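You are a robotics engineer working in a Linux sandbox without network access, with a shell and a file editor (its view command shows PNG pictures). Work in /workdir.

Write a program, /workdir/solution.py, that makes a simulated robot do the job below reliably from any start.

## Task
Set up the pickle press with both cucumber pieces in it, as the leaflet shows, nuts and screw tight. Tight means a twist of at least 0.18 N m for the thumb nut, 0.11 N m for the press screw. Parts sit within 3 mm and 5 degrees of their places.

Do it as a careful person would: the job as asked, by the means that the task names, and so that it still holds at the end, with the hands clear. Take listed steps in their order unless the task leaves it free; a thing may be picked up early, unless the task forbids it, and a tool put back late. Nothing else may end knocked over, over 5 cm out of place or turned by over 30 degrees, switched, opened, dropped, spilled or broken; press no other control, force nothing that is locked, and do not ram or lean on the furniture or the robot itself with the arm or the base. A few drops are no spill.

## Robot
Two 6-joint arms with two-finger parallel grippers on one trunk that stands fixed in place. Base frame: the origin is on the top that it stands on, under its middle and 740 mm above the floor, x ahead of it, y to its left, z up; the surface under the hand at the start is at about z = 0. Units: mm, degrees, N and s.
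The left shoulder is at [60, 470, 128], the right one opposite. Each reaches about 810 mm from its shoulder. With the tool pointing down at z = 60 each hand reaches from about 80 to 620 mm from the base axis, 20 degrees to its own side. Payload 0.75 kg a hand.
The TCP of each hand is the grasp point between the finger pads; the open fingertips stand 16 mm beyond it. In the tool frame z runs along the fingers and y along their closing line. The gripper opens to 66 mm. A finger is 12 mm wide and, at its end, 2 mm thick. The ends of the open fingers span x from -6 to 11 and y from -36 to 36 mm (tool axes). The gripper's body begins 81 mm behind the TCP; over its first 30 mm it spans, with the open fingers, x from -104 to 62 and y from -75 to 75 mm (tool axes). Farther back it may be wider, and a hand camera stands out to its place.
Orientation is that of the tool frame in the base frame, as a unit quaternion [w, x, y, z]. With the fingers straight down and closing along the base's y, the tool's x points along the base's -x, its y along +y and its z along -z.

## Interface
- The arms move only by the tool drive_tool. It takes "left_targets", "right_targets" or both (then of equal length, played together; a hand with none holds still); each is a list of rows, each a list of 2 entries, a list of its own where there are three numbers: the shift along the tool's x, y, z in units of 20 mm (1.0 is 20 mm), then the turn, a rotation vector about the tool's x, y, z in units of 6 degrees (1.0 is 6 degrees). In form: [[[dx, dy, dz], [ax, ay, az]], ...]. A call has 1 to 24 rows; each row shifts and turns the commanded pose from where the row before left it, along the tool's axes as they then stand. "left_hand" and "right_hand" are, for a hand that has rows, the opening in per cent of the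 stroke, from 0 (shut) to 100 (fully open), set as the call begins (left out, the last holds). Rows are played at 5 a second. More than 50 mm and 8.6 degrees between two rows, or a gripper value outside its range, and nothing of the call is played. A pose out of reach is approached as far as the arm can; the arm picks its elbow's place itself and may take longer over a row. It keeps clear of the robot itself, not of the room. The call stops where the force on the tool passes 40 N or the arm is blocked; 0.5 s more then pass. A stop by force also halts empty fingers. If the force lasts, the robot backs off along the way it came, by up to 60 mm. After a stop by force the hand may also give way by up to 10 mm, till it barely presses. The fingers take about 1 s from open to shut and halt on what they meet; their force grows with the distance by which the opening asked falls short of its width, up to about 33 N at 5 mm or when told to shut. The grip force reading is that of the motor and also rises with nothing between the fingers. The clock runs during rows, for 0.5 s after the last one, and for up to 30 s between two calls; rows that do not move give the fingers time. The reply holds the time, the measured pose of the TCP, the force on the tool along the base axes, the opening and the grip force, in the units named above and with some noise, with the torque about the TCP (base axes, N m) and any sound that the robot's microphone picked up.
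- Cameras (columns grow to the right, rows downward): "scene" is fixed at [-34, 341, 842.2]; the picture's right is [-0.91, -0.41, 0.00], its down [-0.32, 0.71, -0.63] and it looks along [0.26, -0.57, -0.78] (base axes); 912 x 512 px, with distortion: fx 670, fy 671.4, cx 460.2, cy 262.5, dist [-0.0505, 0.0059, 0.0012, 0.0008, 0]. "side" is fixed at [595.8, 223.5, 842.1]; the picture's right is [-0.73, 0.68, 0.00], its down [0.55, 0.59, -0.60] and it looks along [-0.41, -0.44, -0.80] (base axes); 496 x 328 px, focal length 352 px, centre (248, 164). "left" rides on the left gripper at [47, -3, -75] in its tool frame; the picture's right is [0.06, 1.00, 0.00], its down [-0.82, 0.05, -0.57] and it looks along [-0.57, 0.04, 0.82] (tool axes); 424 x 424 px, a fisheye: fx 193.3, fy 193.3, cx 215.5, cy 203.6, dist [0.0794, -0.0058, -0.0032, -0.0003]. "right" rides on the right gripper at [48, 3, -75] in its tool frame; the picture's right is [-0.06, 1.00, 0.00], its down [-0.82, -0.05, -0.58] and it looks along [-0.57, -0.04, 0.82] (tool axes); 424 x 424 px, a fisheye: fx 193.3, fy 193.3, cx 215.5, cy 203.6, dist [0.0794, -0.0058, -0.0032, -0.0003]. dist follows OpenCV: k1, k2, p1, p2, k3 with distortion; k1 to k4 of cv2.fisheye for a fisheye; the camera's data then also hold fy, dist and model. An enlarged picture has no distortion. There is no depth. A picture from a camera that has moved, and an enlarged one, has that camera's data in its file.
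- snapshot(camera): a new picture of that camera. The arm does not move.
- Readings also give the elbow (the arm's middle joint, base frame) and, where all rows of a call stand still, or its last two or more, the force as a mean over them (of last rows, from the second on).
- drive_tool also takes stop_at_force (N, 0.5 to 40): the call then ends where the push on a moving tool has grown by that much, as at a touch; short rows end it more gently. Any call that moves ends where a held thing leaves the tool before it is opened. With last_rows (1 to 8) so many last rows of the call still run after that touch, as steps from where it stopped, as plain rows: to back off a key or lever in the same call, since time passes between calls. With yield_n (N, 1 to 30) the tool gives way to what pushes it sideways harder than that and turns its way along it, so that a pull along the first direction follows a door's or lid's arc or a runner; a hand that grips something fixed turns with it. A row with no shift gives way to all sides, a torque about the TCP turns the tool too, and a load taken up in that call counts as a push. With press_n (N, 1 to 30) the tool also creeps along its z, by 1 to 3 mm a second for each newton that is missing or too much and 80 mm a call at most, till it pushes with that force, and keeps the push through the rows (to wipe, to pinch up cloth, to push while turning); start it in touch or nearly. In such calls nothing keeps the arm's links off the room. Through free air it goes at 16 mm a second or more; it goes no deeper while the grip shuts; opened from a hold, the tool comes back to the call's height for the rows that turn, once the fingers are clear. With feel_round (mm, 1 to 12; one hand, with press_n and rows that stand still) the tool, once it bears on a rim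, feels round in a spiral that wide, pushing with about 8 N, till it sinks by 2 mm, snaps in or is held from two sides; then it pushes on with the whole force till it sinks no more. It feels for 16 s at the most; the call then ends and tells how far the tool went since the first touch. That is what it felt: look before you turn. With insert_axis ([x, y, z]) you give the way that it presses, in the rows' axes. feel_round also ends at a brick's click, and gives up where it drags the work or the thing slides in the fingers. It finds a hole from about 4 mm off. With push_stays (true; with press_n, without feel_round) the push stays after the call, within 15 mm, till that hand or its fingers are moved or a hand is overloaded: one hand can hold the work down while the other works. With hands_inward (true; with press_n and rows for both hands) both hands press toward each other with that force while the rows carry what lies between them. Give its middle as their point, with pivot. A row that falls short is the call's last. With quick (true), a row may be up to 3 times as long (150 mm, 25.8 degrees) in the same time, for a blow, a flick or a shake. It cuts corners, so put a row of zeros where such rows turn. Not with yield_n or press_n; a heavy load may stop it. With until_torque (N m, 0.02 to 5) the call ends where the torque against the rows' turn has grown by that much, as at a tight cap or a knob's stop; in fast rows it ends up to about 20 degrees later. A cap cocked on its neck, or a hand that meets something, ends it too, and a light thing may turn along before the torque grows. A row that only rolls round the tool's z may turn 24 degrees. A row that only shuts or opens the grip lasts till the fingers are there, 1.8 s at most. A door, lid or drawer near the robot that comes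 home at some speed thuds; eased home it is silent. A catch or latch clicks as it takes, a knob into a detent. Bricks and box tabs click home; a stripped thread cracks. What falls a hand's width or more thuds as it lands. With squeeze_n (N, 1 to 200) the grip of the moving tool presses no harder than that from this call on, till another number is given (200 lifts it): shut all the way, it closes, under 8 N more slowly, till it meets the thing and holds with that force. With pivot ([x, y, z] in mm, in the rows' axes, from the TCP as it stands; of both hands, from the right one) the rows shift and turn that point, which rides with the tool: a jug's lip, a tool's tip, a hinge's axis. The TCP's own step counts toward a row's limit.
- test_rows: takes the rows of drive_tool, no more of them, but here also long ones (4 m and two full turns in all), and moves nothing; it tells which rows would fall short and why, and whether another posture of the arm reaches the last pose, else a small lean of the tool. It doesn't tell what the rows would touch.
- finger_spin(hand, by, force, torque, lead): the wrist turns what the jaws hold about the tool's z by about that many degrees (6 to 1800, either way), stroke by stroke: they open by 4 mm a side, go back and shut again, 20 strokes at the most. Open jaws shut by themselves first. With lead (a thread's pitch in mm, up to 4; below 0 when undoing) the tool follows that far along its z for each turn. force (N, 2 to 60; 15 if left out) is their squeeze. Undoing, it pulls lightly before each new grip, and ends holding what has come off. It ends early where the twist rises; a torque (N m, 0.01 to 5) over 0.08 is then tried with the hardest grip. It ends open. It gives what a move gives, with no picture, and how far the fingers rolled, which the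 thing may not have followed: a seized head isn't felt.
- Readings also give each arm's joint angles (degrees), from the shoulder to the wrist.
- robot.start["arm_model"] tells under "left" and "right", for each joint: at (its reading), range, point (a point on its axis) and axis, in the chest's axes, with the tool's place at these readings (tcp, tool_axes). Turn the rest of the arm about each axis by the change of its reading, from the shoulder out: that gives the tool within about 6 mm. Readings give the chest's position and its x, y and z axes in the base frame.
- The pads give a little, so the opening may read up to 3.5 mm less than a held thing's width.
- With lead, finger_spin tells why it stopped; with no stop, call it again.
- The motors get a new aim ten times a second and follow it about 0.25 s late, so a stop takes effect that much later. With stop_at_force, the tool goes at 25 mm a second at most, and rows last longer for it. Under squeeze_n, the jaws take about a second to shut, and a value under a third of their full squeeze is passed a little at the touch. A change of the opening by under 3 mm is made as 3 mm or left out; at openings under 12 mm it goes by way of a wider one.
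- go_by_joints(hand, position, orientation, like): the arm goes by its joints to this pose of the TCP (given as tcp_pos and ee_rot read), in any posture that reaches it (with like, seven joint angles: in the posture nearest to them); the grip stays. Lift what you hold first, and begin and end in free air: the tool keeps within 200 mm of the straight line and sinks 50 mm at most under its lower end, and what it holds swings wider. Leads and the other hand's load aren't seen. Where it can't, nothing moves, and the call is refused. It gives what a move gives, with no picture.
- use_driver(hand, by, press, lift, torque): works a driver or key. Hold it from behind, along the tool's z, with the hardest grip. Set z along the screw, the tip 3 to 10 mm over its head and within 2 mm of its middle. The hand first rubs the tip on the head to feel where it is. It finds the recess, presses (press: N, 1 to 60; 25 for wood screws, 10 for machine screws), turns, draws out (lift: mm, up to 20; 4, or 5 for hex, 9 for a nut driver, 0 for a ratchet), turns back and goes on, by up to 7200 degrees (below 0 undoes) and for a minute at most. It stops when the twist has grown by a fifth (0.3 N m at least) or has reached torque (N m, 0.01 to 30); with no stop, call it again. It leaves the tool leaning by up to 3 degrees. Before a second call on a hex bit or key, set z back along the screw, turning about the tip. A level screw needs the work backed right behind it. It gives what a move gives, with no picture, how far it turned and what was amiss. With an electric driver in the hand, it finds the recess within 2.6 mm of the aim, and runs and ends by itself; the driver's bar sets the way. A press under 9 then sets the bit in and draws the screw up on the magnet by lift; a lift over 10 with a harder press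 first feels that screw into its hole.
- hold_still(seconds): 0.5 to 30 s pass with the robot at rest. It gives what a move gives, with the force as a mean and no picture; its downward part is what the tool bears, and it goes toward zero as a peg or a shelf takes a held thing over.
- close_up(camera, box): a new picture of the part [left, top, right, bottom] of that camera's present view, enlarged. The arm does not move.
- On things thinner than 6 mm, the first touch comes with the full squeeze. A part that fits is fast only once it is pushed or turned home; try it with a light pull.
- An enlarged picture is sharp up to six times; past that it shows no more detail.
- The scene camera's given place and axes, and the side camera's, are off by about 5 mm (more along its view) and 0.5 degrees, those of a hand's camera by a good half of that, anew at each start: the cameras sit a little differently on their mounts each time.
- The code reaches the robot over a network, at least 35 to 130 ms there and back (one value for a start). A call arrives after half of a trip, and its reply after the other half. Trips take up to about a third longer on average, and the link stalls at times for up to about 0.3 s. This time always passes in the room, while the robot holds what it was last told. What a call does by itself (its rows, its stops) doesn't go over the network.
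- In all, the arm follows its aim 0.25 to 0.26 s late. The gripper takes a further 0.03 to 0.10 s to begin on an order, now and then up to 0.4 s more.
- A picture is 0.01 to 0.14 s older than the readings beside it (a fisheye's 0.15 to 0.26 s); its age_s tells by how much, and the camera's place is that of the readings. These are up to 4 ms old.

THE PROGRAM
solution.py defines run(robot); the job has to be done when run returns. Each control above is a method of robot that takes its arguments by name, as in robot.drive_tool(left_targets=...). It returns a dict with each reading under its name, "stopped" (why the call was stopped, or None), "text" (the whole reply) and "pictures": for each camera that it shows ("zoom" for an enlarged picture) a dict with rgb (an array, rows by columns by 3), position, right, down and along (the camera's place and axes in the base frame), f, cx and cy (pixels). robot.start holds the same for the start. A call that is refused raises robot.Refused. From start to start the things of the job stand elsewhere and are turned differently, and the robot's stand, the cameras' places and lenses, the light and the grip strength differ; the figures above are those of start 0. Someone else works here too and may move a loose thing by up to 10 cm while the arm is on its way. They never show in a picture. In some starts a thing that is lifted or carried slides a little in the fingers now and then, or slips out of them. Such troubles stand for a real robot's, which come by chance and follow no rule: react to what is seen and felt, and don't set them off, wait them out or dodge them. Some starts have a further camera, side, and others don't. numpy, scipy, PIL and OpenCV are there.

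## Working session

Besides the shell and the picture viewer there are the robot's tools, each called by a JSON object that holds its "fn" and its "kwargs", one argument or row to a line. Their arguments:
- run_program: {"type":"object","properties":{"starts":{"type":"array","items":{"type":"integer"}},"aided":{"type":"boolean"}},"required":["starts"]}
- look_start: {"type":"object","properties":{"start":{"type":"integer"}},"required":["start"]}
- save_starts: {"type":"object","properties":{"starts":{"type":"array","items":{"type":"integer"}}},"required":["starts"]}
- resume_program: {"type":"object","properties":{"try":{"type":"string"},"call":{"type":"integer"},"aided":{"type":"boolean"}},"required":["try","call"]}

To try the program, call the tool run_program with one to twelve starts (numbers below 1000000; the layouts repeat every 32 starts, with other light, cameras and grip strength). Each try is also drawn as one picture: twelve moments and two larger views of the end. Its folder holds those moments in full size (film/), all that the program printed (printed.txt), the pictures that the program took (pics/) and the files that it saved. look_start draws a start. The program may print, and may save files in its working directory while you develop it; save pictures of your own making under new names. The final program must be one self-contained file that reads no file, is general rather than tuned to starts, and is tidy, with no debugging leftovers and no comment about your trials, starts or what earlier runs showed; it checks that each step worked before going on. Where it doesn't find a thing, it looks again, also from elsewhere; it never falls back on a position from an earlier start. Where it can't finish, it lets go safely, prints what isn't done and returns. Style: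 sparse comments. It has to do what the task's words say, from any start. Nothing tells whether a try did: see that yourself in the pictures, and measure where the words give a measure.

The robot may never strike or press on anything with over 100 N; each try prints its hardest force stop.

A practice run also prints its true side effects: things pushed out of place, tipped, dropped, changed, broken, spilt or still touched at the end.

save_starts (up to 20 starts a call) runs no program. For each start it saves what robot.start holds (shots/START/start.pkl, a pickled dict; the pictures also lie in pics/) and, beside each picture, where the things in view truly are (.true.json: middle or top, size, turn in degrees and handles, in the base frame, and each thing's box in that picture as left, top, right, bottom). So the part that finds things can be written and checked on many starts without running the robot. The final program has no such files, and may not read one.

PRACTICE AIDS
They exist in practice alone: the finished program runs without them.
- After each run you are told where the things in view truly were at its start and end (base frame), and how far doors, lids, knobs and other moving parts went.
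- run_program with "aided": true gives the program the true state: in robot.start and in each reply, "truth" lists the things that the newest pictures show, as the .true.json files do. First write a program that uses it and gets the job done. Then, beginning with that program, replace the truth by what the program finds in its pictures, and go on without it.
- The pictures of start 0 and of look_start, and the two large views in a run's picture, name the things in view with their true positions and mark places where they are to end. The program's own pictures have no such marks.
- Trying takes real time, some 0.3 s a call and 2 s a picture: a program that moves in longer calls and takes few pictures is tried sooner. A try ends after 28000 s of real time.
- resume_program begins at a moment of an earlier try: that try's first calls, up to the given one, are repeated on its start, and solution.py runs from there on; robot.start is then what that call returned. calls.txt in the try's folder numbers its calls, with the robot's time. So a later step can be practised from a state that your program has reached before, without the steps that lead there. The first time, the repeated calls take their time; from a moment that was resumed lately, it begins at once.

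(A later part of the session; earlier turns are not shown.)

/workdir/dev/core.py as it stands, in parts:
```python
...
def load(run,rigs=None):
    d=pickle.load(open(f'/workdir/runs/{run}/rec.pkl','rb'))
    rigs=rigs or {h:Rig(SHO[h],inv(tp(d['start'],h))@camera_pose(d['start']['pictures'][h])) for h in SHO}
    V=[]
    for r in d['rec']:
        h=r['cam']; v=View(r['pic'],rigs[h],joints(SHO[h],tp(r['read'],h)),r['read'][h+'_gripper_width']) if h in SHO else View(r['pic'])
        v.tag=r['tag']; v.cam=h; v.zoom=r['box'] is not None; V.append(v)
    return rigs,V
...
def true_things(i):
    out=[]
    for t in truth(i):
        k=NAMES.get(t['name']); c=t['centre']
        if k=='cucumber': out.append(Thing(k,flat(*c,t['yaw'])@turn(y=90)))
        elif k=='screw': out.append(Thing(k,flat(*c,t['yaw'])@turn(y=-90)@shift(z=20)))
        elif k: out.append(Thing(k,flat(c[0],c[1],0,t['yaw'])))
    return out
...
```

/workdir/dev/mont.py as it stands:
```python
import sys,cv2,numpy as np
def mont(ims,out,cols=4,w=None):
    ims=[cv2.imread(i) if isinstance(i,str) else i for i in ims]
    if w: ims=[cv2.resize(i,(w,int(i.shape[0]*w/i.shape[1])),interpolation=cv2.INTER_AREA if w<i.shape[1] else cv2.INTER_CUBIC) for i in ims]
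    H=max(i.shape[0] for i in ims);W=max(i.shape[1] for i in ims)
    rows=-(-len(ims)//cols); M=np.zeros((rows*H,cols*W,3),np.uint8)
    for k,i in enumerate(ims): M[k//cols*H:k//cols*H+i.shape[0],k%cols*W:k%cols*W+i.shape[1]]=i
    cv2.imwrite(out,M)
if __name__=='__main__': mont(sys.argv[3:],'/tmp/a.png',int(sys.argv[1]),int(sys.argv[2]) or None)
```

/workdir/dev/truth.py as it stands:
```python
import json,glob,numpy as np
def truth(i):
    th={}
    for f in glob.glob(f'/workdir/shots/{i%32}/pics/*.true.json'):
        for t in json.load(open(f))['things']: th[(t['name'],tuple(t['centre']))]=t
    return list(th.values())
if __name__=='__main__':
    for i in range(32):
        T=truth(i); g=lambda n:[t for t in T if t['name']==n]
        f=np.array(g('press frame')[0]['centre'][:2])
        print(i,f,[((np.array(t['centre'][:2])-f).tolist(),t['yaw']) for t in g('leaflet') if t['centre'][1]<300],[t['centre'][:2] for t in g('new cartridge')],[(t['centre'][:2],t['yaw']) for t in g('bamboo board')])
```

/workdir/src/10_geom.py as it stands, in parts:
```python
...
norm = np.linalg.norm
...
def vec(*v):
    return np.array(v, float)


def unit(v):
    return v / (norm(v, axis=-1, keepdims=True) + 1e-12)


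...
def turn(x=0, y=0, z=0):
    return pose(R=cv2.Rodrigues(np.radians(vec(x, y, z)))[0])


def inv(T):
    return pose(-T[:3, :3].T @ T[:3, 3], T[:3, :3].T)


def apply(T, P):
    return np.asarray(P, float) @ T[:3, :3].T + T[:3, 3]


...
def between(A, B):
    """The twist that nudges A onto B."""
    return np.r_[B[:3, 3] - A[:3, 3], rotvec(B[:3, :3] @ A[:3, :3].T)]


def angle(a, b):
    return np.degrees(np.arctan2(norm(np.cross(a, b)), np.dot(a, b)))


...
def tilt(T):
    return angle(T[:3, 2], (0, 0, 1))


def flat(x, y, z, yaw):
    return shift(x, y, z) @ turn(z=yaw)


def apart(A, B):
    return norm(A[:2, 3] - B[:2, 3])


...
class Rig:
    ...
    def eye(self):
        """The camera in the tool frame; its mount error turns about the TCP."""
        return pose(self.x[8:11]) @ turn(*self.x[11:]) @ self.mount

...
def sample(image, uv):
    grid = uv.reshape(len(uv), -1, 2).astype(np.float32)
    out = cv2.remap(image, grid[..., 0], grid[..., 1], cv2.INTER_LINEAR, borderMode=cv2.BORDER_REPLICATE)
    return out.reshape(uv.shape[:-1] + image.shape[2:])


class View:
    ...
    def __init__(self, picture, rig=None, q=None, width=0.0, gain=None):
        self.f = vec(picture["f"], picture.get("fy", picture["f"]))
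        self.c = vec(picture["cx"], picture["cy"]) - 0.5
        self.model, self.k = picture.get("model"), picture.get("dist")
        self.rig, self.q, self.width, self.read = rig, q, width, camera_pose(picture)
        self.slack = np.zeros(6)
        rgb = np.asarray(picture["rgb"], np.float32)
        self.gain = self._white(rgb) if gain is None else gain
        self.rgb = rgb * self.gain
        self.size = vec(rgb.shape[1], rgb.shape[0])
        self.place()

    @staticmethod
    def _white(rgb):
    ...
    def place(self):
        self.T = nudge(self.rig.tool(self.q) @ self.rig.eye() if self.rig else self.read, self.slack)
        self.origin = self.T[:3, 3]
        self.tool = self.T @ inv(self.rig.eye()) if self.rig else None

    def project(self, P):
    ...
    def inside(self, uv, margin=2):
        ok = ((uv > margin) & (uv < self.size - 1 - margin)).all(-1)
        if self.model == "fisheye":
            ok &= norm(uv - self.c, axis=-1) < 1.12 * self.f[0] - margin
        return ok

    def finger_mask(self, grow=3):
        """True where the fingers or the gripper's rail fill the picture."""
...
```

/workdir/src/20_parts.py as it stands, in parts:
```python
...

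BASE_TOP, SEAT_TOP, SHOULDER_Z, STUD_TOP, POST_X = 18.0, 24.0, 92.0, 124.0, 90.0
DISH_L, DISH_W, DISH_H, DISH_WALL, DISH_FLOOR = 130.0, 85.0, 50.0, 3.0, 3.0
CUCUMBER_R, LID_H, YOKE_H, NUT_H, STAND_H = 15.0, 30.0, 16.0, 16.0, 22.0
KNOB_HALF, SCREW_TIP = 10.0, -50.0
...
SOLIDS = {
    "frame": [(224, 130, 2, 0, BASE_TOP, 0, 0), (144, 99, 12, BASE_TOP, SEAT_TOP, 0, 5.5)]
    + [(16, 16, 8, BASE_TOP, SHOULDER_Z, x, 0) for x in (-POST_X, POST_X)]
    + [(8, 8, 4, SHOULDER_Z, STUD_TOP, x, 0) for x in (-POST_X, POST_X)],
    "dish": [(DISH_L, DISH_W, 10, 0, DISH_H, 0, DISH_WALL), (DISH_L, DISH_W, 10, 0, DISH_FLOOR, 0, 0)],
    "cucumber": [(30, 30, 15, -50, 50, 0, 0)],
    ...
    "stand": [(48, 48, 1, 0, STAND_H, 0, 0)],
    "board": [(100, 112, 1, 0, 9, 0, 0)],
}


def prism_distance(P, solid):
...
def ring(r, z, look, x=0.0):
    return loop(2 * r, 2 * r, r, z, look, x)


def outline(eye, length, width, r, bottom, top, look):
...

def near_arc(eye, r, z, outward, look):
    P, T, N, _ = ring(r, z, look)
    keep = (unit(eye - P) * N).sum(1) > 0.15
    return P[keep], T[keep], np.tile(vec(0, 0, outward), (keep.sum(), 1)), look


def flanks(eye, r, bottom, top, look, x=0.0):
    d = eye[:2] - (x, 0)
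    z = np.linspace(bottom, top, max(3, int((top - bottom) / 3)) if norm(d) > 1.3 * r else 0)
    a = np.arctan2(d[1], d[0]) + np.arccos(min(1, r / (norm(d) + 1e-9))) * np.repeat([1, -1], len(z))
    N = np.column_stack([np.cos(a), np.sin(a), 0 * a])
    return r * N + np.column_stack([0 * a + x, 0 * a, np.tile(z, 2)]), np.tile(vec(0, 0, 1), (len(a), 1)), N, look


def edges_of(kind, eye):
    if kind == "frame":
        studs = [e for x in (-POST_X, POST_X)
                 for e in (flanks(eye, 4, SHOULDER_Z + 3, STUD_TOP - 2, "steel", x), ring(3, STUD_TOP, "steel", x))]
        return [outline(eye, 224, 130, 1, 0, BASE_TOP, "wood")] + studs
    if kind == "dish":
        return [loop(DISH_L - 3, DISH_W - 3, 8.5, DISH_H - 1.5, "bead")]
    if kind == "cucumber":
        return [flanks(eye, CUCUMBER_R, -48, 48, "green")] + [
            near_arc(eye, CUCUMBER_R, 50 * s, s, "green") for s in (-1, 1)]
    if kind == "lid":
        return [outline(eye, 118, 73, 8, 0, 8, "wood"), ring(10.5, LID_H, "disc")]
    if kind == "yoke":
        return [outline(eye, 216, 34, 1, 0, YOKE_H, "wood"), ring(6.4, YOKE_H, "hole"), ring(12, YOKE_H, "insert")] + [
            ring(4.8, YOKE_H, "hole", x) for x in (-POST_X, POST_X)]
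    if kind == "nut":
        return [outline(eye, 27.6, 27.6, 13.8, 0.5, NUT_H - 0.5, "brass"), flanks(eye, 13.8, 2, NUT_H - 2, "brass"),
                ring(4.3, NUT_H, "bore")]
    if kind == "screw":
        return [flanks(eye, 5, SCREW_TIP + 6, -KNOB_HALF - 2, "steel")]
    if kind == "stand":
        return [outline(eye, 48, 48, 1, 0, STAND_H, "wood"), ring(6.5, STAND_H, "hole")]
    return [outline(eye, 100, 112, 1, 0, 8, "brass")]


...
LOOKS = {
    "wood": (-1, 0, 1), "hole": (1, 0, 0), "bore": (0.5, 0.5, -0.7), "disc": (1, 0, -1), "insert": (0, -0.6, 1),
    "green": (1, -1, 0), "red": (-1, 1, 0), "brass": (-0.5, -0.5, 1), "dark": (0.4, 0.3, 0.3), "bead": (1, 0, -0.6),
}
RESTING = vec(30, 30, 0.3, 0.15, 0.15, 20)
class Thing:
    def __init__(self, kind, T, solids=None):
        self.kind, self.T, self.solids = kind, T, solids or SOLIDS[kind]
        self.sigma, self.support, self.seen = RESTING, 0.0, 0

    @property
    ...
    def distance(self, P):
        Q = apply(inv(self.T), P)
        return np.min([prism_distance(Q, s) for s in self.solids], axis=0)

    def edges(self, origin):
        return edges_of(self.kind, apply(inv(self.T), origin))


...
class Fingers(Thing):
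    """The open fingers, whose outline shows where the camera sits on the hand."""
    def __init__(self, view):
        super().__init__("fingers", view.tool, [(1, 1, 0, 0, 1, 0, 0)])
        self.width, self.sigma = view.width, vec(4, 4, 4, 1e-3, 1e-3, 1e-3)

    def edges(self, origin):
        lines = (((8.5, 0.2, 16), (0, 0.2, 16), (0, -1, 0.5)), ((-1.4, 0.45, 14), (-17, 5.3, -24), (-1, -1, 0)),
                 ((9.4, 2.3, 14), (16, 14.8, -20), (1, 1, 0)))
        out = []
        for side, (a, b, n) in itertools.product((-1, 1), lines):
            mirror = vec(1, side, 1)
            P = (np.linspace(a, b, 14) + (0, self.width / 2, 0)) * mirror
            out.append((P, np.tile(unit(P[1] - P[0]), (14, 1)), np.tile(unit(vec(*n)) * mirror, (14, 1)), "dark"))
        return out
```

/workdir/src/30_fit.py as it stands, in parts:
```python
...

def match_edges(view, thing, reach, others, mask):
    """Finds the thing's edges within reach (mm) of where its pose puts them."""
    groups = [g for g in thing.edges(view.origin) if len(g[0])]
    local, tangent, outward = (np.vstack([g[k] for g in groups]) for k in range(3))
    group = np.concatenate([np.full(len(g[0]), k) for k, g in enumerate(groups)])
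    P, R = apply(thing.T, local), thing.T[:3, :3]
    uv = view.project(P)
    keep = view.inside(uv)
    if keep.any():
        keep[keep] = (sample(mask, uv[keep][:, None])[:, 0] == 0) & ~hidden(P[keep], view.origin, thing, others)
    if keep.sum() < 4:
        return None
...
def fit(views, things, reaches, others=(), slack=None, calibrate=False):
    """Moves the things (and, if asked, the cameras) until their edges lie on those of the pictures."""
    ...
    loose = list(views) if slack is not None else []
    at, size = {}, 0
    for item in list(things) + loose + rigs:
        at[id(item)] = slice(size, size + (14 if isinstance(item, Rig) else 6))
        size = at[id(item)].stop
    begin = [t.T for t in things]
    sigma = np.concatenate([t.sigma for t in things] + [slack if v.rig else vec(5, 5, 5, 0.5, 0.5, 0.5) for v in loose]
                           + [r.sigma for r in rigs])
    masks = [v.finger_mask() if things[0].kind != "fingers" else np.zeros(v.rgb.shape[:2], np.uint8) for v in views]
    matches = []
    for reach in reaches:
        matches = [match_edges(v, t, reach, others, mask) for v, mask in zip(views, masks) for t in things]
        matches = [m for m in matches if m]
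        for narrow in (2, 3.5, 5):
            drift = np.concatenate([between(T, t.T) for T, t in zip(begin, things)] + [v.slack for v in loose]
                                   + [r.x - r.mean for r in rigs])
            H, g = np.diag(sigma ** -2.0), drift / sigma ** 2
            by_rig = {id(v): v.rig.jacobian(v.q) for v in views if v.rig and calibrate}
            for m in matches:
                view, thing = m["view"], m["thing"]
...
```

View /tmp/a.png

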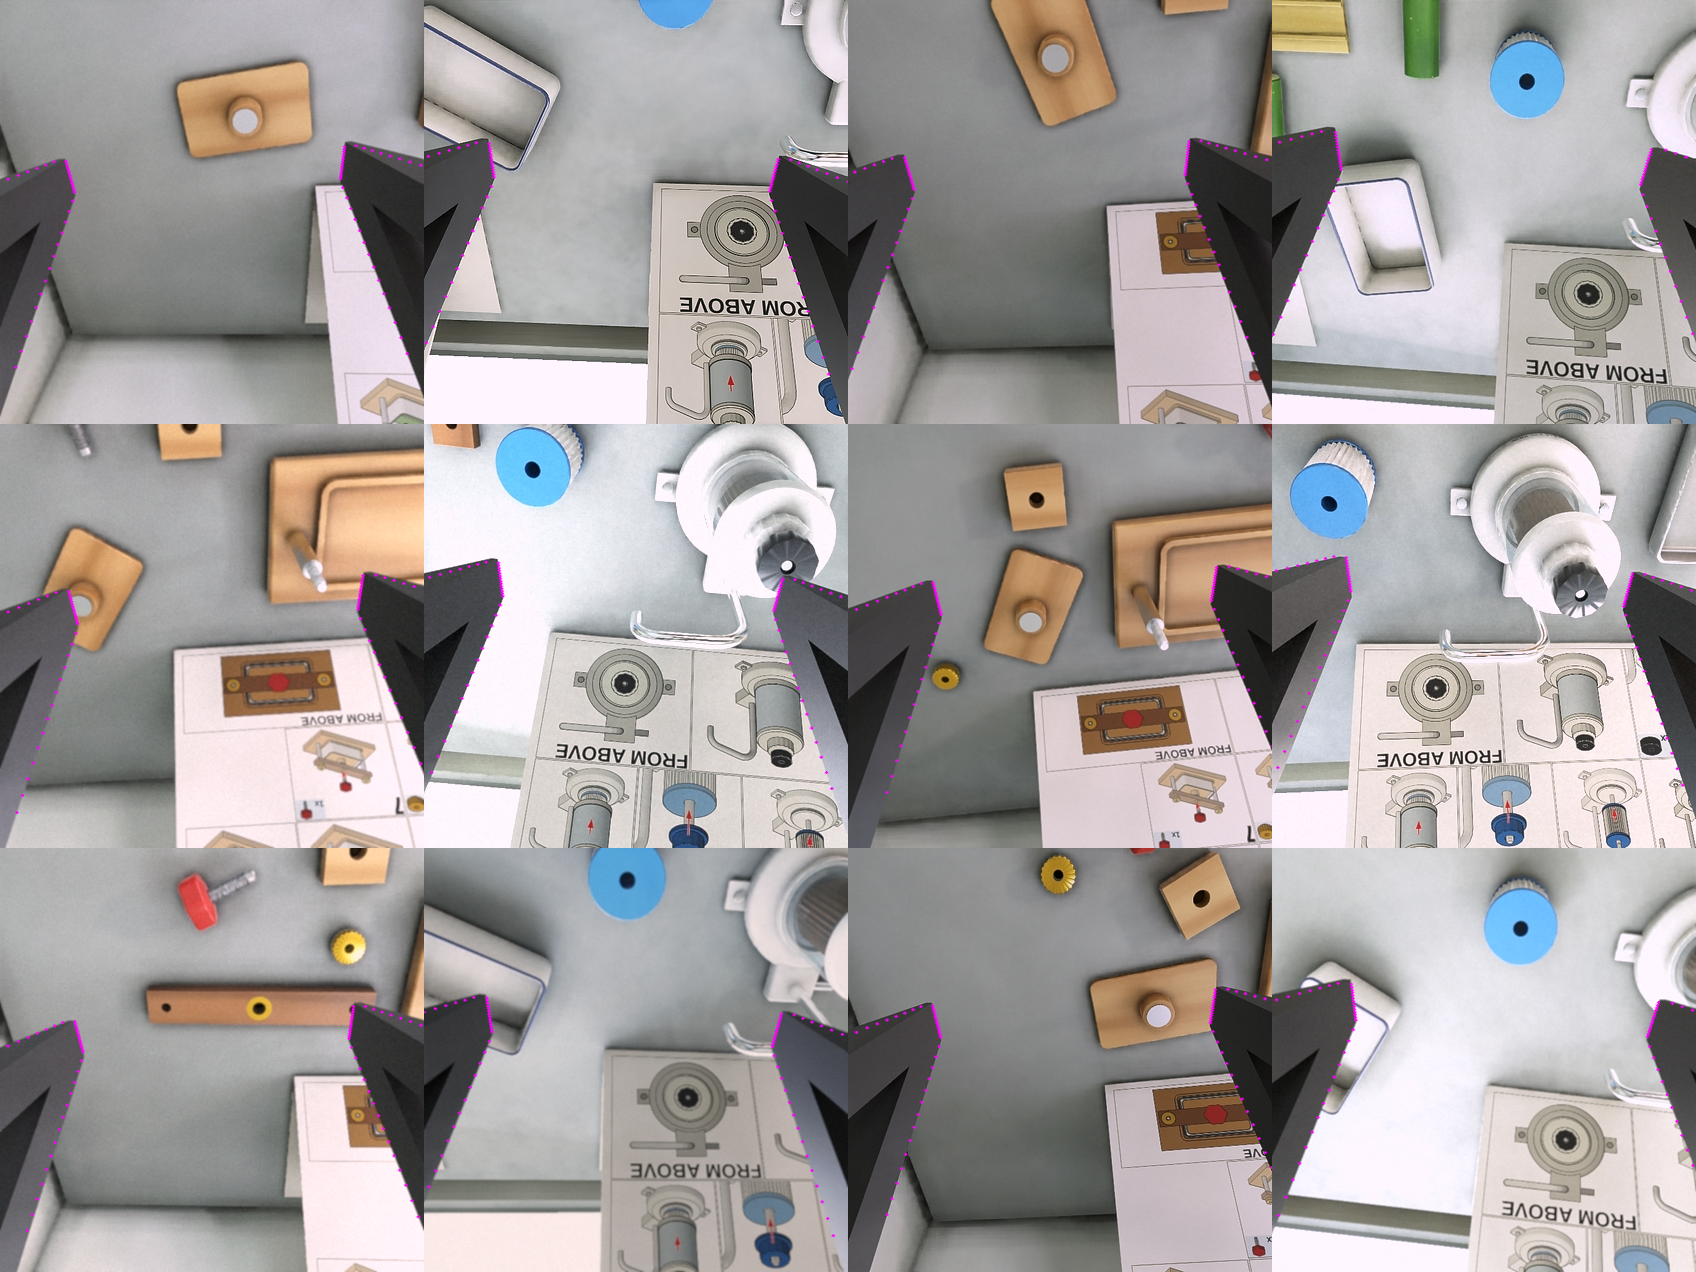

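```bash
cd /workdir && sed -i 's/((9.4, 2.3, 14), (16, 14.8, -20), (1, 1, 0))/((9.8, 2.5, 14), (16.6, 15.1, -20), (1, 1, 0))/' src/20_parts.py && cat > /tmp/t.py <<'E'
import sys; sys.path.insert(0,'/workdir/dev')
from core import *
PTS={'frame':[(x,y,18) for x in(-40,0,40) for y in(-57,-20,20,57)],'lid':[(x,y,8) for x in(-45,-30,30,45) for y in(-25,0,25)],'yoke':[(x,y,16) for x in(-70,-50,-30,30,50,70) for y in(-8,8)],
'stand':[(x,y,22) for x in(-16,16) for y in(-16,0,16)],'nut':[(9*np.cos(a),9*np.sin(a),16) for a in range(6)],'board':[(x,y,7) for x in(-40,40) for y in(-45,45)],'cucumber':[(0,0,z) for z in(-30,0,30)],'screw':[(0,0,0),(8,0,0),(0,8,0)]}
for st in (33,35,41,43,46,51):
    rigs,V=load(f'008_start{st}')
    T=true_things(st); th=[t for t in T if t.kind in('frame','lid','yoke','stand','nut')]
    U=[v for v in V if v.rig and not v.zoom]
    ms=fit(U,th,[30,20,12,6,3],th,slack=vec(.15,.15,.15,.06,.06,.06),calibrate=True)
    for cam in('right','left'):
        s=f'{st} {cam[0]} '
        for k in PTS:
            C=[]
            for t in T:
                if t.kind==k:
                    for v in U:
                        if v.cam==cam:
                            uv=v.project(apply(t.T,PTS[k])); ok=v.inside(uv)&(sample(v.finger_mask(),uv[:,None])[:,0]==0)
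                            C+=list(sample(v.rgb,uv[:,None])[ok,0])
            if len(C)>3:
                H=cv2.cvtColor(np.float32(C)[None]/255,cv2.COLOR_RGB2HSV)[0]; H[:,0]=(H[:,0]+60)%360-60
                p=np.percentile(H,[20,80],axis=0); s+=f'{k[:3]} {p[0,0]:.0f}-{p[1,0]:.0f}/{p[0,1]*100:.0f}-{p[1,1]*100:.0f} '
        print(s)
E
python3 /tmp/t.py; python3 - <<'E'
import sys; sys.path.insert(0,'/workdir/dev')
from truth import *
import collections
print(collections.Counter(tuple(t['centre'][:2]) for i in range(32) for t in truth(i) if t['name']=='press frame'))
for i in (0,1,2): print([(t['name'],t['centre'],t['size'],t['yaw']) for t in truth(i) if t['centre'][1]>240])
E
```

```text
33 r fra 32-38/28-38 lid 33-35/42-47 yok 27-30/33-40 sta 34-39/31-42 nut 45-48/66-74 boa 43-47/15-34 cuc 100-105/32-42 scr -1-1/42-66 
33 l fra 32-35/47-55 lid 33-34/38-53 yok 27-28/46-51 sta 35-36/40-49 nut 42-45/46-65 boa 45-46/35-40 cuc 97-102/42-46 
35 r fra 31-33/34-41 lid 33-35/46-49 yok 25-28/41-46 sta 33-35/40-49 nut 43-46/66-79 boa 38-43/18-29 cuc 96-101/49-53 scr 1-3/48-66 
35 l fra 31-33/51-56 lid 32-34/47-52 yok 25-28/54-58 sta 33-34/46-54 nut 42-44/68-80 boa 44-45/37-46 cuc 98-102/46-54 scr 2-3/66-71 
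41 r fra 30-33/37-44 lid 31-33/46-50 yok 27-29/25-32 sta 32-35/41-49 nut 44-46/70-77 boa 44-80/22-36 cuc 99-107/39-45 scr 1-2/64-67 
41 l fra 30-32/50-55 lid 30-33/26-51 yok 25-29/42-49 sta 31-32/45-52 nut 40-43/55-73 boa 44-94/43-47 cuc 98-103/39-50 
43 r fra 29-32/37-44 lid 31-33/45-49 yok 25-27/46-50 sta 32-34/42-51 nut 42-44/75-79 cuc 98-102/37-43 scr 3-3/67-72 
43 l fra 30-32/51-56 lid 30-33/40-56 yok 94-127/2-4 sta 51-92/5-10 nut 33-152/3-40 cuc 99-141/10-49 scr 2-56/5-69 
46 r fra 29-31/34-41 lid 31-33/42-45 yok 23-26/45-52 sta 31-33/39-46 nut 43-45/46-75 boa 36-41/18-29 cuc 97-113/11-19 scr 1-2/64-68 
46 l fra 30-32/51-56 lid 31-33/48-52 yok 25-27/21-52 sta 32-33/43-51 nut 41-43/58-77 boa 44-47/33-41 cuc 101-105/27-45 
51 r fra 31-34/30-40 lid 32-34/43-49 yok 25-28/40-47 sta 33-35/40-49 nut 43-44/78-80 boa 43-60/22-33 cuc 92-107/16-27 scr 40-52/5-8 
51 l fra 30-33/49-55 lid 30-32/33-54 yok 25-27/53-56 sta 32-33/45-54 nut 41-43/38-65 boa 45-76/39-49 cuc 101-106/29-52 scr 25-63/4-7 
Counter({(345.0, -70.0): 12, (395.0, -120.0): 8, (395.0, -70.0): 4, (345.0, -120.0): 4, (395.0, -170.0): 2, (295.0, -70.0): 1, (345.0, -170.0): 1})
[('new cartridge', [335.0, 250.0, 38.0], [54.0, 54.0, 75.0], 90.0), ('lock knob', [355.0, 420.0, 159.0], [34.0, 32.0, 18.0], -90.0), ('sealing collar', [355.0, 420.0, 116.0], [38.0, 36.0, 18.0], -90.0), ('filter housing', [355.0, 420.0, 87.0], [78.0, 78.0, 126.0], 90.0)]
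[('new cartridge', [235.0, 350.0, 38.0], [54.0, 54.0, 75.0], 90.0), ('lock knob', [255.0, 520.0, 159.0], [34.0, 32.0, 18.0], -117.0), ('filter housing', [256.0, 521.0, 87.0], [78.0, 78.0, 126.0], 107.0), ('stained cartridge', [255.0, 520.0, 70.0], [54.0, 54.0, 75.0], 90.0)]
[('cucumber piece', [293.0, 252.0, 15.0], [100.0, 30.0, 30.0], -162.0), ('new cartridge', [285.0, 350.0, 38.0], [54.0, 54.0, 75.0], 90.0), ('lock knob', [305.0, 520.0, 159.0], [34.0, 32.0, 18.0], -90.0)]
```

```bash
cd /workdir && cat > /tmp/t.py <<'E'
import sys; sys.path.insert(0,'/workdir/dev')
from core import *
rigs,V=load('009_start0')
S=[v for v in V if v.zoom and v.rig]
print([v.tag for v in S])
mont([np.clip(v.rgb/v.gain,0,255).astype(np.uint8)[...,::-1] for v in S],'/tmp/a.png',4,424)
E
python3 /tmp/t.py
```

```text
['screw', 'post', 'rim', 'yhole', 'stand', 'ycentre', 'nut', 'dish']
```

View /tmp/a.png

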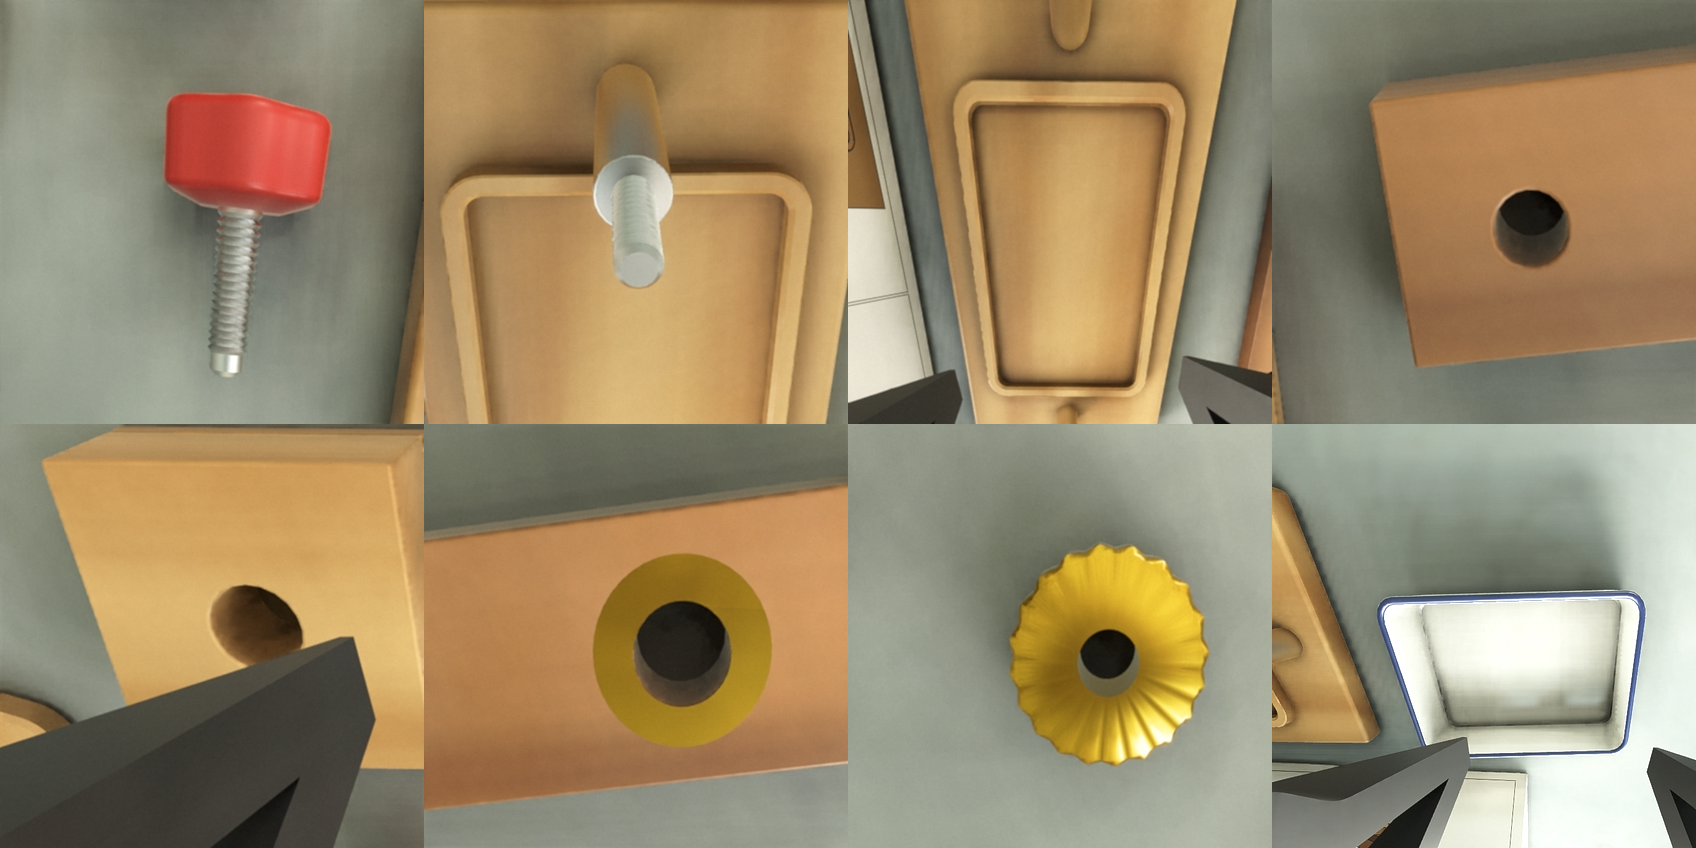

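```bash
cd /workdir && cat > /tmp/t.py <<'E'
import sys; sys.path.insert(0,'/workdir/dev')
from core import *
import core
rigs,V=load('006_start0')
T=true_things(0)
th=[t for t in T if t.kind in('frame','lid','yoke','stand','nut')]
V=[v for v in V if v.rig and not v.zoom]
ms=fit(V,th,[25,15,8,4,2,1.5],th,slack=vec(.15,.15,.15,.06,.06,.06),calibrate=True)
_,W=load('009_start0',rigs)
S={v.tag:v for v in W if v.zoom and v.rig}
fr=[t for t in th if t.kind=='frame'][0]
def back(v,u,vv,z):
    d=v.T[:3,:3]@np.r_[(vec(u,vv)-v.c)/v.f,1]; return v.origin+d*(z-v.origin[2])/d[2]
v=S['post']
print('frame',fr.p)
for z in(88,92,96,100):
    a,b=back(v,593-424,192,z),back(v,673-424,192,z); print(z,apply(inv(fr.T),(a+b)/2),norm(a-b))
for z in(122,124):
    a,b=back(v,620-424,268,z),back(v,658-424,268,z); print(z,apply(inv(fr.T),(a+b)/2),norm(a-b))
v=S['rim']
for name,pts,z in(('outer',[(1070,80),(1070,395),(964,200),(1175,200)],24),('top inner',[(1070,97),(1070,389),(976,200),(1163,200)],24),('bottom inner',[(1070,110),(1070,381),(985,200),(1156,200)],18)):
    print(name,[apply(inv(fr.T),back(v,u-848,w,z))[:2].round(1).tolist() for u,w in pts])
v=S['screw']
for n,(u,w,z) in dict(knobL=(166,140,21),knobR=(330,160,21),shaftL=(214,260,21),shaftR=(258,260,21),tip=(226,376,21),tipL=(211,362,21),tipR=(241,364,21),thread=(227,351,21),top=(230,96,39),bot=(228,205,39),kk=(238,210,25)).items(): print(n,back(v,u,w,z))
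print([t for t in truth(0) if t['name']=='press screw'])
for i in range(32): print([(t['tilt'],t['foot_top_z']) for t in truth(i) if t['name']=='press screw'],end='')
E
python3 /tmp/t.py
```

```text
frame [ 392.97 -169.25    1.13]
88 [89.71 -0.56 86.59] 15.247222795382427
92 [91.23 -0.47 90.59] 14.857011145808888
96 [92.74 -0.37 94.58] 14.466799496235407
100 [94.25 -0.27 98.58] 14.076587846661866
122 [ 90.15  -0.68 120.59] 5.978531084274405
124 [ 91.11  -0.62 122.59] 5.880760354558026
outer [[73.6, -0.6], [-73.6, -2.8], [32.0, 50.3], [32.9, -52.4]]
top inner [[68.5, -0.7], [-69.2, -2.7], [32.0, 44.5], [32.8, -46.5]]
bottom inner [[65.5, -0.8], [-66.3, -2.7], [32.1, 41.3], [32.8, -44.4]]
knobL [ 361.78 -353.06   21.  ]
knobR [ 365.29 -311.12   21.  ]
shaftL [ 386.78 -340.91   21.  ]
shaftR [ 386.65 -328.75   21.  ]
tip [ 415.73 -337.29   21.  ]
tipL [ 412.   -341.82   21.  ]
tipR [ 412.43 -332.83   21.  ]
thread [ 409.02 -337.06   21.  ]
top [ 356.4  -336.78   39.  ]
bot [ 375.79 -337.     39.  ]
kk [ 375.95 -334.52   25.  ]
[{'name': 'press screw', 'centre': [388.0, -335.0, 21.0], 'size': [42.0, 42.0, 60.0], 'yaw': -5.0, 'tilt': 90, 'foot_top_z': [0.0, 42.0], 'box': [24, 161, 48, 194]}]
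[(90, [0.0, 42.0])][(90, [0.0, 42.0])][(90, [0.0, 42.0])][(90, [0.0, 42.0])][(90, [0.0, 42.0])][(90, [0.0, 42.0])][(90, [0.0, 42.0])][(90, [0.0, 42.0])][(90, [0.0, 42.0])][(90, [0.0, 42.0])][(90, [0.0, 42.0])][(90, [0.0, 42.0])][(90, [0.0, 42.0])][(90, [0.0, 42.0])][(90, [0.0, 42.0])][(90, [0.0, 42.0])][(90, [0.0, 42.0])][(90, [-3.0, 45.0])][(90, [0.0, 42.0])][(68, [-17.0, 48.0])][(90, [0.0, 42.0])][(90, [0.0, 42.0])][(90, [0.0, 42.0])][(90, [0.0, 42.0])][(90, [0.0, 42.0])][(90, [0.0, 42.0])][(90, [0.0, 42.0])][(90, [0.0, 42.0])][(90, [0.0, 42.0])][(90, [0.0, 42.0])][(90, [0.0, 42.0])][(90, [0.0, 42.0])]
```

```bash
cd /workdir && python3 - <<'E'
p='src/20_parts.py'; s=open(p).read()
s=s.replace("18.0, 24.0, 92.0, 124.0, 90.0","18.0, 24.0, 90.0, 124.0, 90.0")
s=s.replace("(144, 99, 12, BASE_TOP, SEAT_TOP, 0, 5.5)","(147, 102, 12, BASE_TOP, SEAT_TOP, 0, 6)")
s=s.replace('''    "board": [(100, 112, 1, 0, 9, 0, 0)],
''','''    "board": [(100, 112, 1, 0, 9, 0, 0)],
    "cartridge": [(54, 54, 27, 0, 75, 0, 0)],
''')
s=s.replace('''        return [flanks(eye, 5, SCREW_TIP + 6, -KNOB_HALF - 2, "steel")]
''','''        return [flanks(eye, 5, SCREW_TIP + 6, -KNOB_HALF - 2, "steel"), near_arc(eye, 3.6, SCREW_TIP, -1, "steel"),
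                flanks(eye, 20.3, 3 - KNOB_HALF, KNOB_HALF - 3, "red")] + [
            near_arc(eye, 19, KNOB_HALF * s, s, "red") for s in (-1, 1)]
''')
s=s.replace('''    return [outline(eye, 100, 112, 1, 0, 8, "brass")]''','''    if kind == "cartridge":
        return [ring(27, 75, "disc")]
    return [outline(eye, 100, 112, 1, 0, 8, "brass")]''')
# silhouette arc of an end face
s=s.replace('''    P, T, N, _ = ring(r, z, look)
    keep = (unit(eye - P) * N).sum(1) > 0.15
''','''    """The half of an end face's rim that is part of the outline."""
    P, T, N, _ = ring(r, z, look)
    keep = (unit(eye - P) * N).sum(1) * np.sign((z - eye[2]) * outward) > 0.12
''').replace("near_arc","end_arc")
s=s.replace("return P[keep], T[keep], np.tile(vec(0, 0, outward), (keep.sum(), 1)), look","return P[keep], T[keep], unit(N[keep] + (0, 0, outward)), look")
open(p,'w').write(s)
p='src/10_geom.py'; s=open(p).read()
s=s.replace("1.12 * self.f[0] - margin","1.19 * self.f[0] - margin")
s=s.replace("        self.slack = np.zeros(6)\n","        self.slack, self.colours = np.zeros(6), None\n")
s=s.replace('''        self.size = vec(rgb.shape[1], rgb.shape[0])
        self.place()
''','''        self.size = vec(rgb.shape[1], rgb.shape[0])
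        self.place()
        self.mask = self.finger_mask()
''')
open(p,'w').write(s)
p='src/30_fit.py'; s=open(p).read()
s=s.replace('''    masks = [v.finger_mask() if things[0].kind != "fingers" else np.zeros(v.rgb.shape[:2], np.uint8) for v in views]
''','')
s=s.replace("match_edges(v, t, reach, others, mask) for v, mask in zip(views, masks) for t in things","match_edges(v, t, reach, others) for v in views for t in things")
s=s.replace("def match_edges(view, thing, reach, others, mask):","def match_edges(view, thing, reach, others):")
s=s.replace('''    groups = [g for g in thing.edges(view.origin) if len(g[0])]
''','''    mask = view.mask * (thing.kind != "fingers")
    groups = [g for g in thing.edges(view.origin) if len(g[0])]
    if not groups:
        return None
''')
open(p,'w').write(s)
E
cat > src/40_find.py <<'E'


# ---------------------------------------------------------------- finding things

CELL = 2.5
TABLE = (-60, 620, -620, 440)

# colour, height at which it shows, length, width, corner radius, turn after which it looks the same
PATTERNS = {
    "frame": ("wood", 16, 226, 132, 2, 180), "yoke": ("wood", 12, 216, 36, 1, 180), "lid": ("wood", 6, 118, 74, 8, 180),
    "stand": ("wood", 15, 51, 51, 1, 90), "board": ("straw", 6, 100, 112, 1, 180), "nut": ("brass", 11, 28, 28, 14, 0),
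    "cucumber": ("green", 15, 98, 30, 4, 180), "screw": ("red", 21, 25, 41, 5, 180), "cartridge": ("blue", 75, 54, 54, 27, 0),
    "dish": ("bead", DISH_H - 1.5, DISH_L - 3, DISH_W - 3, 8.5, 180),
}


def colour_maps(view):
    """How much each pixel looks like each material, and which pixels show the table's things at all."""
    if view.colours is None:
        hue, sat, val = cv2.split(cv2.cvtColor(view.rgb / 255, cv2.COLOR_RGB2HSV))
        hue = (hue + 60) % 360 - 60

        def over(v, level, soft):
            return np.clip((v - level) / soft + 0.5, 0, 1)

        def shade(low, high, saturation):
            return over(hue, low, 4) * over(-hue, -high, 4) * over(sat, saturation, 0.1) * over(val, 0.2, 0.1)

        size = 2 * int(max(2, view.f[0] / 80)) + 1
        line = cv2.morphologyEx(view.rgb @ np.float32(LOOKS["bead"]), cv2.MORPH_BLACKHAT, np.ones((size, size)))
        bead = over(line, 20, 16) * over(view.rgb[..., 2] - view.rgb[..., 0], 8, 10)
        view.colours = dict(
            wood=shade(16, 40, 0.2), brass=shade(39, 60, 0.55), green=shade(72, 140, 0.22), red=shade(-18, 12, 0.35),
            straw=shade(41, 64, 0.22), blue=shade(190, 220, 0.42), bead=cv2.dilate(bead, np.ones((2, 2))),
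            clear=((view.mask == 0) & ((val > 0.24) | (sat > 0.35))).astype(np.float32))
    return view.colours


def plan_view(views, colour, cells):
    """The share of a colour at these points, over all the views, and where any view sees them."""
    total = weight = np.zeros(cells.shape[:2], np.float32)
    for view in views:
        uv, maps, ray = view.project(cells), colour_maps(view), view.origin - cells
        steep = np.clip(unit(ray)[..., 2] - 0.45, 0, 1)
        w = view.inside(uv) * sample(maps["clear"], uv) * steep * view.f[0] / norm(ray, axis=-1)
        total, weight = total + w * sample(maps[colour], uv), weight + w
    return np.float32(total / (weight + 1e-6)), np.float32(weight > 0.01)


def candidates(kind, views, others, area, floor, count):
    """The likeliest places of a thing that lies on this floor: (score, x, y, yaw)."""
    colour, height, length, width, r, period = PATTERNS[kind]
    x, y = np.meshgrid(np.arange(area[0], area[1], CELL), np.arange(area[2], area[3], CELL), indexing="ij")
    cells = np.dstack([x, y, np.full_like(x, floor + height)])
    share, seen = plan_view(views, colour, cells)
    for other in others:
        if other.kind in PATTERNS and other.kind != "dish" and floor < 1 and other.p[2] < 30:
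            level = cells * (1, 1, 0) + (0, 0, other.p[2] + (other.kind not in ("cucumber", "screw")))
            if other.kind != "board" or kind == "nut":
                seen *= other.distance(level) > 1
    half = int((np.hypot(length, width) / 2 + 14) / CELL)
    grid = np.dstack([*np.mgrid[-half:half + 1, -half:half + 1] * CELL, np.zeros((2 * half + 1,) * 2)])
    best, turned = np.full_like(share, -1), np.zeros_like(share)
    for yaw in np.arange(0, period or 1, 5 if length > 100 else 9):
        d = prism_distance(apply(turn(z=-yaw), grid), (length, width, r, -999, 999, 0, 0))
        inner, outer = (np.abs(d) < 2.2, np.abs(np.abs(d) - 9) < 3) if kind == "dish" else (d < -1, np.abs(d - 8) < 4)
        (a, na), (b, nb) = ([cv2.filter2D(m, -1, np.float32(k / k.sum()), borderType=cv2.BORDER_CONSTANT)
                             for m in (share * seen, seen)] for k in (inner, outer))
        score = a / np.maximum(na, 0.7) - b / np.maximum(nb, 0.3)
        turned[score > best] = yaw
        best = np.maximum(best, score)
    out = []
    while len(out) < count and best.max() > 0.2:
        i = np.unravel_index(best.argmax(), best.shape)
        out.append((best[i], x[i], y[i], turned[i]))
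        best[np.hypot(x - x[i], y - y[i]) < max(0.7 * min(length, width), 0.3 * length)] = -1
    return out


def lying(kind, x, y, floor, yaw):
    """The ways in which a thing may lie whose colour shows at this place."""
    if kind == "cucumber":
        ways = [(flat(x, y, floor + CUCUMBER_R + 1, yaw) @ turn(y=90), vec(30, 30, 3, 4, 4, 20))]
    elif kind == "screw":
        ways = [(flat(x, y, floor + 21, yaw + flip) @ turn(y=-lean), vec(30, 30, 1, 4, 4, 20))
                for flip in (0, 180) for lean in (90, 68)]
    else:
        ways = [(flat(x, y, floor, yaw), RESTING)]
    return [Thing(kind, T, sigma) for T, sigma in ways]


def best_views(views, thing, count):
    def worth(view):
        uv = view.project(thing.p + np.mgrid[-1:2, -1:2, 0:1].reshape(3, -1).T * min(PATTERNS[thing.kind][2:4]) / 2)
        shown = view.inside(uv) * (sample(view.mask, uv[:, None])[:, 0] == 0)
        return shown.mean() * view.f[0] / norm(view.origin - thing.p) * unit(view.origin - thing.p)[2]
    return sorted(views, key=worth, reverse=True)[:count]


def find(kind, views, others=(), area=TABLE, floor=0.0, count=4):
    """Things of this kind whose outlines fit the views, the most convincing first."""
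    found = []
    for score, x, y, yaw in candidates(kind, views, others, area, floor, count):
        ways = lying(kind, x, y, floor, yaw)
        for thing in ways:
            fit(best_views(views, thing, 4), [thing], (8, 4, 2), others)
        thing = max(ways, key=lambda t: t.support)
        thing.score = score
        if thing.support > 0.35 and thing.seen >= 12 and norm(thing.p[:2] - (x, y)) < 20:
            found.append(thing)
    return sorted(found, key=lambda t: -t.score * t.support)
E
python3 - <<'E'
p='/workdir/src/20_parts.py'; s=open(p).read()
s=s.replace('''    def __init__(self, kind, T, solids=None):
        self.kind, self.T, self.solids = kind, T, solids or SOLIDS[kind]
        self.sigma, self.support, self.seen = RESTING, 0.0, 0
''','''    def __init__(self, kind, T, sigma=RESTING, solids=None):
        self.kind, self.T, self.sigma, self.solids = kind, T, sigma, solids or SOLIDS[kind]
        self.score, self.support, self.seen = 0.0, 0.0, 0
''')
s=s.replace('''        super().__init__("fingers", view.tool, [(1, 1, 0, 0, 1, 0, 0)])
        self.width, self.sigma = view.width, vec(4, 4, 4, 1e-3, 1e-3, 1e-3)''','''        super().__init__("fingers", view.tool, vec(4, 4, 4, 1e-3, 1e-3, 1e-3), [(1, 1, 0, 0, 1, 0, 0)])
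        self.width = view.width''')
open(p,'w').write(s)
E
cat > /tmp/t.py <<'E'
import sys; sys.path.insert(0,'/workdir/dev')
from core import *
SL=vec(.15,.15,.15,.06,.06,.06)
for st in (33,35,41,43,46,51):
    t0=time.time()
    rigs,V=load(f'008_start{st}')
    for v in V:
        if v.tag=='fing':
            f=Fingers(v); fit([v],[f],[10,6,3,1.5,1]); v.rig.x[8:11]-=(inv(v.tool)@f.T)[:3,3]; v.rig.mean[8:11]=v.rig.x[8:11]; v.rig.sigma[8:11]=0.3
    U=[v for v in V if v.rig and not v.zoom]
    for v in U: v.place(); v.mask=v.finger_mask()
    seen=[]
    for v in U:
        c=candidates('frame',[v],(),TABLE,0,1)
        if c:
            f=Thing('frame',flat(c[0][1],c[0][2],0,c[0][3]),vec(30,30,20,5,5,20)); fit([v],[f],(20,10,5,2))
            print(v.cam[0],np.round(c[0],2),f.p,round(tilt(f.T),1),round(f.support,2),f.seen)
            if f.support>0.6 and c[0][0]>0.5: seen.append((v,f))
    fr=Thing('frame',flat(*np.median([f.p[:2] for v,f in seen],0),0,90))
    for v,f in seen:
        F=min((f.T,f.T@turn(z=180)),key=lambda T:angle(T[:3,0],fr.T[:3,0]))
        v.slack=between(v.T,fr.T@inv(F)@v.T); v.place()
    fit([v for v,f in seen],[fr],(3,3,2),slack=SL,calibrate=True)
    for v in U: v.place()
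    print(st,'frame',fr.p,fr.support,time.time()-t0)
    known=[fr]; T=true_things(st)
    for k in ('cucumber','board','screw','yoke','lid','stand','nut','dish','cartridge'):
        F=find(k,U,known); n=2 if k in('cucumber','nut') else 1
        print(k,[(round(float(f.score),2),round(f.support,2),f.seen,round(min([apart(f.T,t.T) for t in T if t.kind==k] or [0]))) for f in F])
        known+=F[:n]
    print(time.time()-t0)
    if st==35: break
E
python3 /tmp/t.py
```

```text
r [  0.6 305.  -60.   90. ] [302.25 -60.92   7.5 ] 6.1 0.71 130
r [  0.66 287.5  -50.    90.  ] [293.49 -37.91   0.9 ] 7.9 0.78 104
r [  0.65 287.5  -52.5   90.  ] [289.73 -49.42   5.59] 2.5 0.91 138
r [  0.78 292.5  -55.    90.  ] [290.5  -50.55  10.15] 3.6 0.9 149
r [  0.77 297.5  -57.5   90.  ] [299.2  -51.56   6.99] 3.1 0.92 210
r [  0.73 297.5  -55.    90.  ] [296.23 -50.74   9.88] 3.8 0.93 164
r [   0.55  405.   -122.5   170.  ] [ 409.31 -118.72    1.87] 9.0 0.36 31
l [  0.94 312.5  -52.5   90.  ] [314.28 -64.11 -11.46] 2.6 0.96 195
l [  0.92 307.5  -57.5   90.  ] [318.14 -60.33   0.4 ] 3.8 1.0 97
l [  0.9 310.  -60.   90. ] [312.89 -63.25  -1.16] 2.2 0.97 201
l [  0.93 305.   -50.    90.  ] [305.47 -62.16  -8.22] 2.2 0.94 223
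l [  0.93 310.   -55.    90.  ] [310.57 -61.21 -10.28] 2.7 0.95 173
33 frame [292.74 -72.56  -0.  ] 0.9316062176165804 12.001191854476929
cucumber [(0.89, 0.91, 322, 1), (0.89, 0.88, 249, 2), (0.6, 0.58, 182, 32), (0.56, 0.56, 198, 25)]
board [(0.88, 0.75, 213, 1)]
screw [(0.79, 0.61, 142, 5)]
yoke [(0.9, 0.95, 718, 2), (0.59, 0.44, 301, 68)]
lid [(0.93, 0.93, 426, 7), (0.6, 0.35, 122, 216)]
stand [(0.81, 0.92, 216, 5)]
nut [(0.86, 0.77, 146, 7), (0.88, 0.49, 67, 5)]
dish [(0.63, 0.99, 355, 2), (0.21, 0.37, 136, 44)]
cartridge [(0.72, 0.85, 71, 0)]
24.081883430480957
r [  0.77 340.   -55.    90.  ] [337.17 -54.51  17.26] 2.6 0.93 172
r [   0.66  495.   -147.5    90.  ] [ 488.44 -143.94   -3.53] 1.0 0.42 57
r [  0.94 335.   -65.    90.  ] [332.44 -56.47  10.11] 5.8 0.83 114
r [  0.88 337.5  -57.5   90.  ] [334.75 -58.77   6.65] 2.5 0.9 188
r [  0.81 337.5  -60.    90.  ] [341.37 -56.78  11.29] 3.1 0.86 178
r [  0.81 335.   -60.    90.  ] [336.43 -57.71  10.59] 2.7 0.92 199
r [   0.51  487.5  -142.5    90.  ] [ 479.35 -141.71   -1.84] 4.5 0.4 60
l [  0.9 370.  -40.   90. ] [371.91 -58.38 -16.37] 4.1 0.8 191
l [  0.67 300.   -65.    85.  ] [311.31 -63.19  11.06] 12.4 0.73 91
l [  0.57 362.5  -75.    90.  ] [372.3  -74.49   5.22] 5.1 0.94 180
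l [  0.89 367.5  -50.    90.  ] [365.29 -60.79  -8.87] 4.4 0.8 161
l [  0.63 305.   -47.5   90.  ] [306.79 -68.12 -24.13] 6.8 0.65 119
35 frame [334.54 -61.76   0.03] 0.6285072951739619 12.428669452667236
cucumber [(0.91, 0.68, 239, 10), (0.78, 0.46, 165, 12), (0.56, 0.44, 145, 17)]
board [(0.85, 0.37, 149, 11)]
screw [(0.83, 0.69, 165, 8)]
yoke [(0.83, 0.89, 552, 12)]
lid [(0.92, 0.91, 416, 7)]
stand [(0.91, 0.99, 238, 8)]
nut [(0.88, 0.76, 146, 4), (0.73, 0.56, 107, 13)]
dish []
cartridge [(0.92, 0.59, 33, 0)]
23.941086530685425
```

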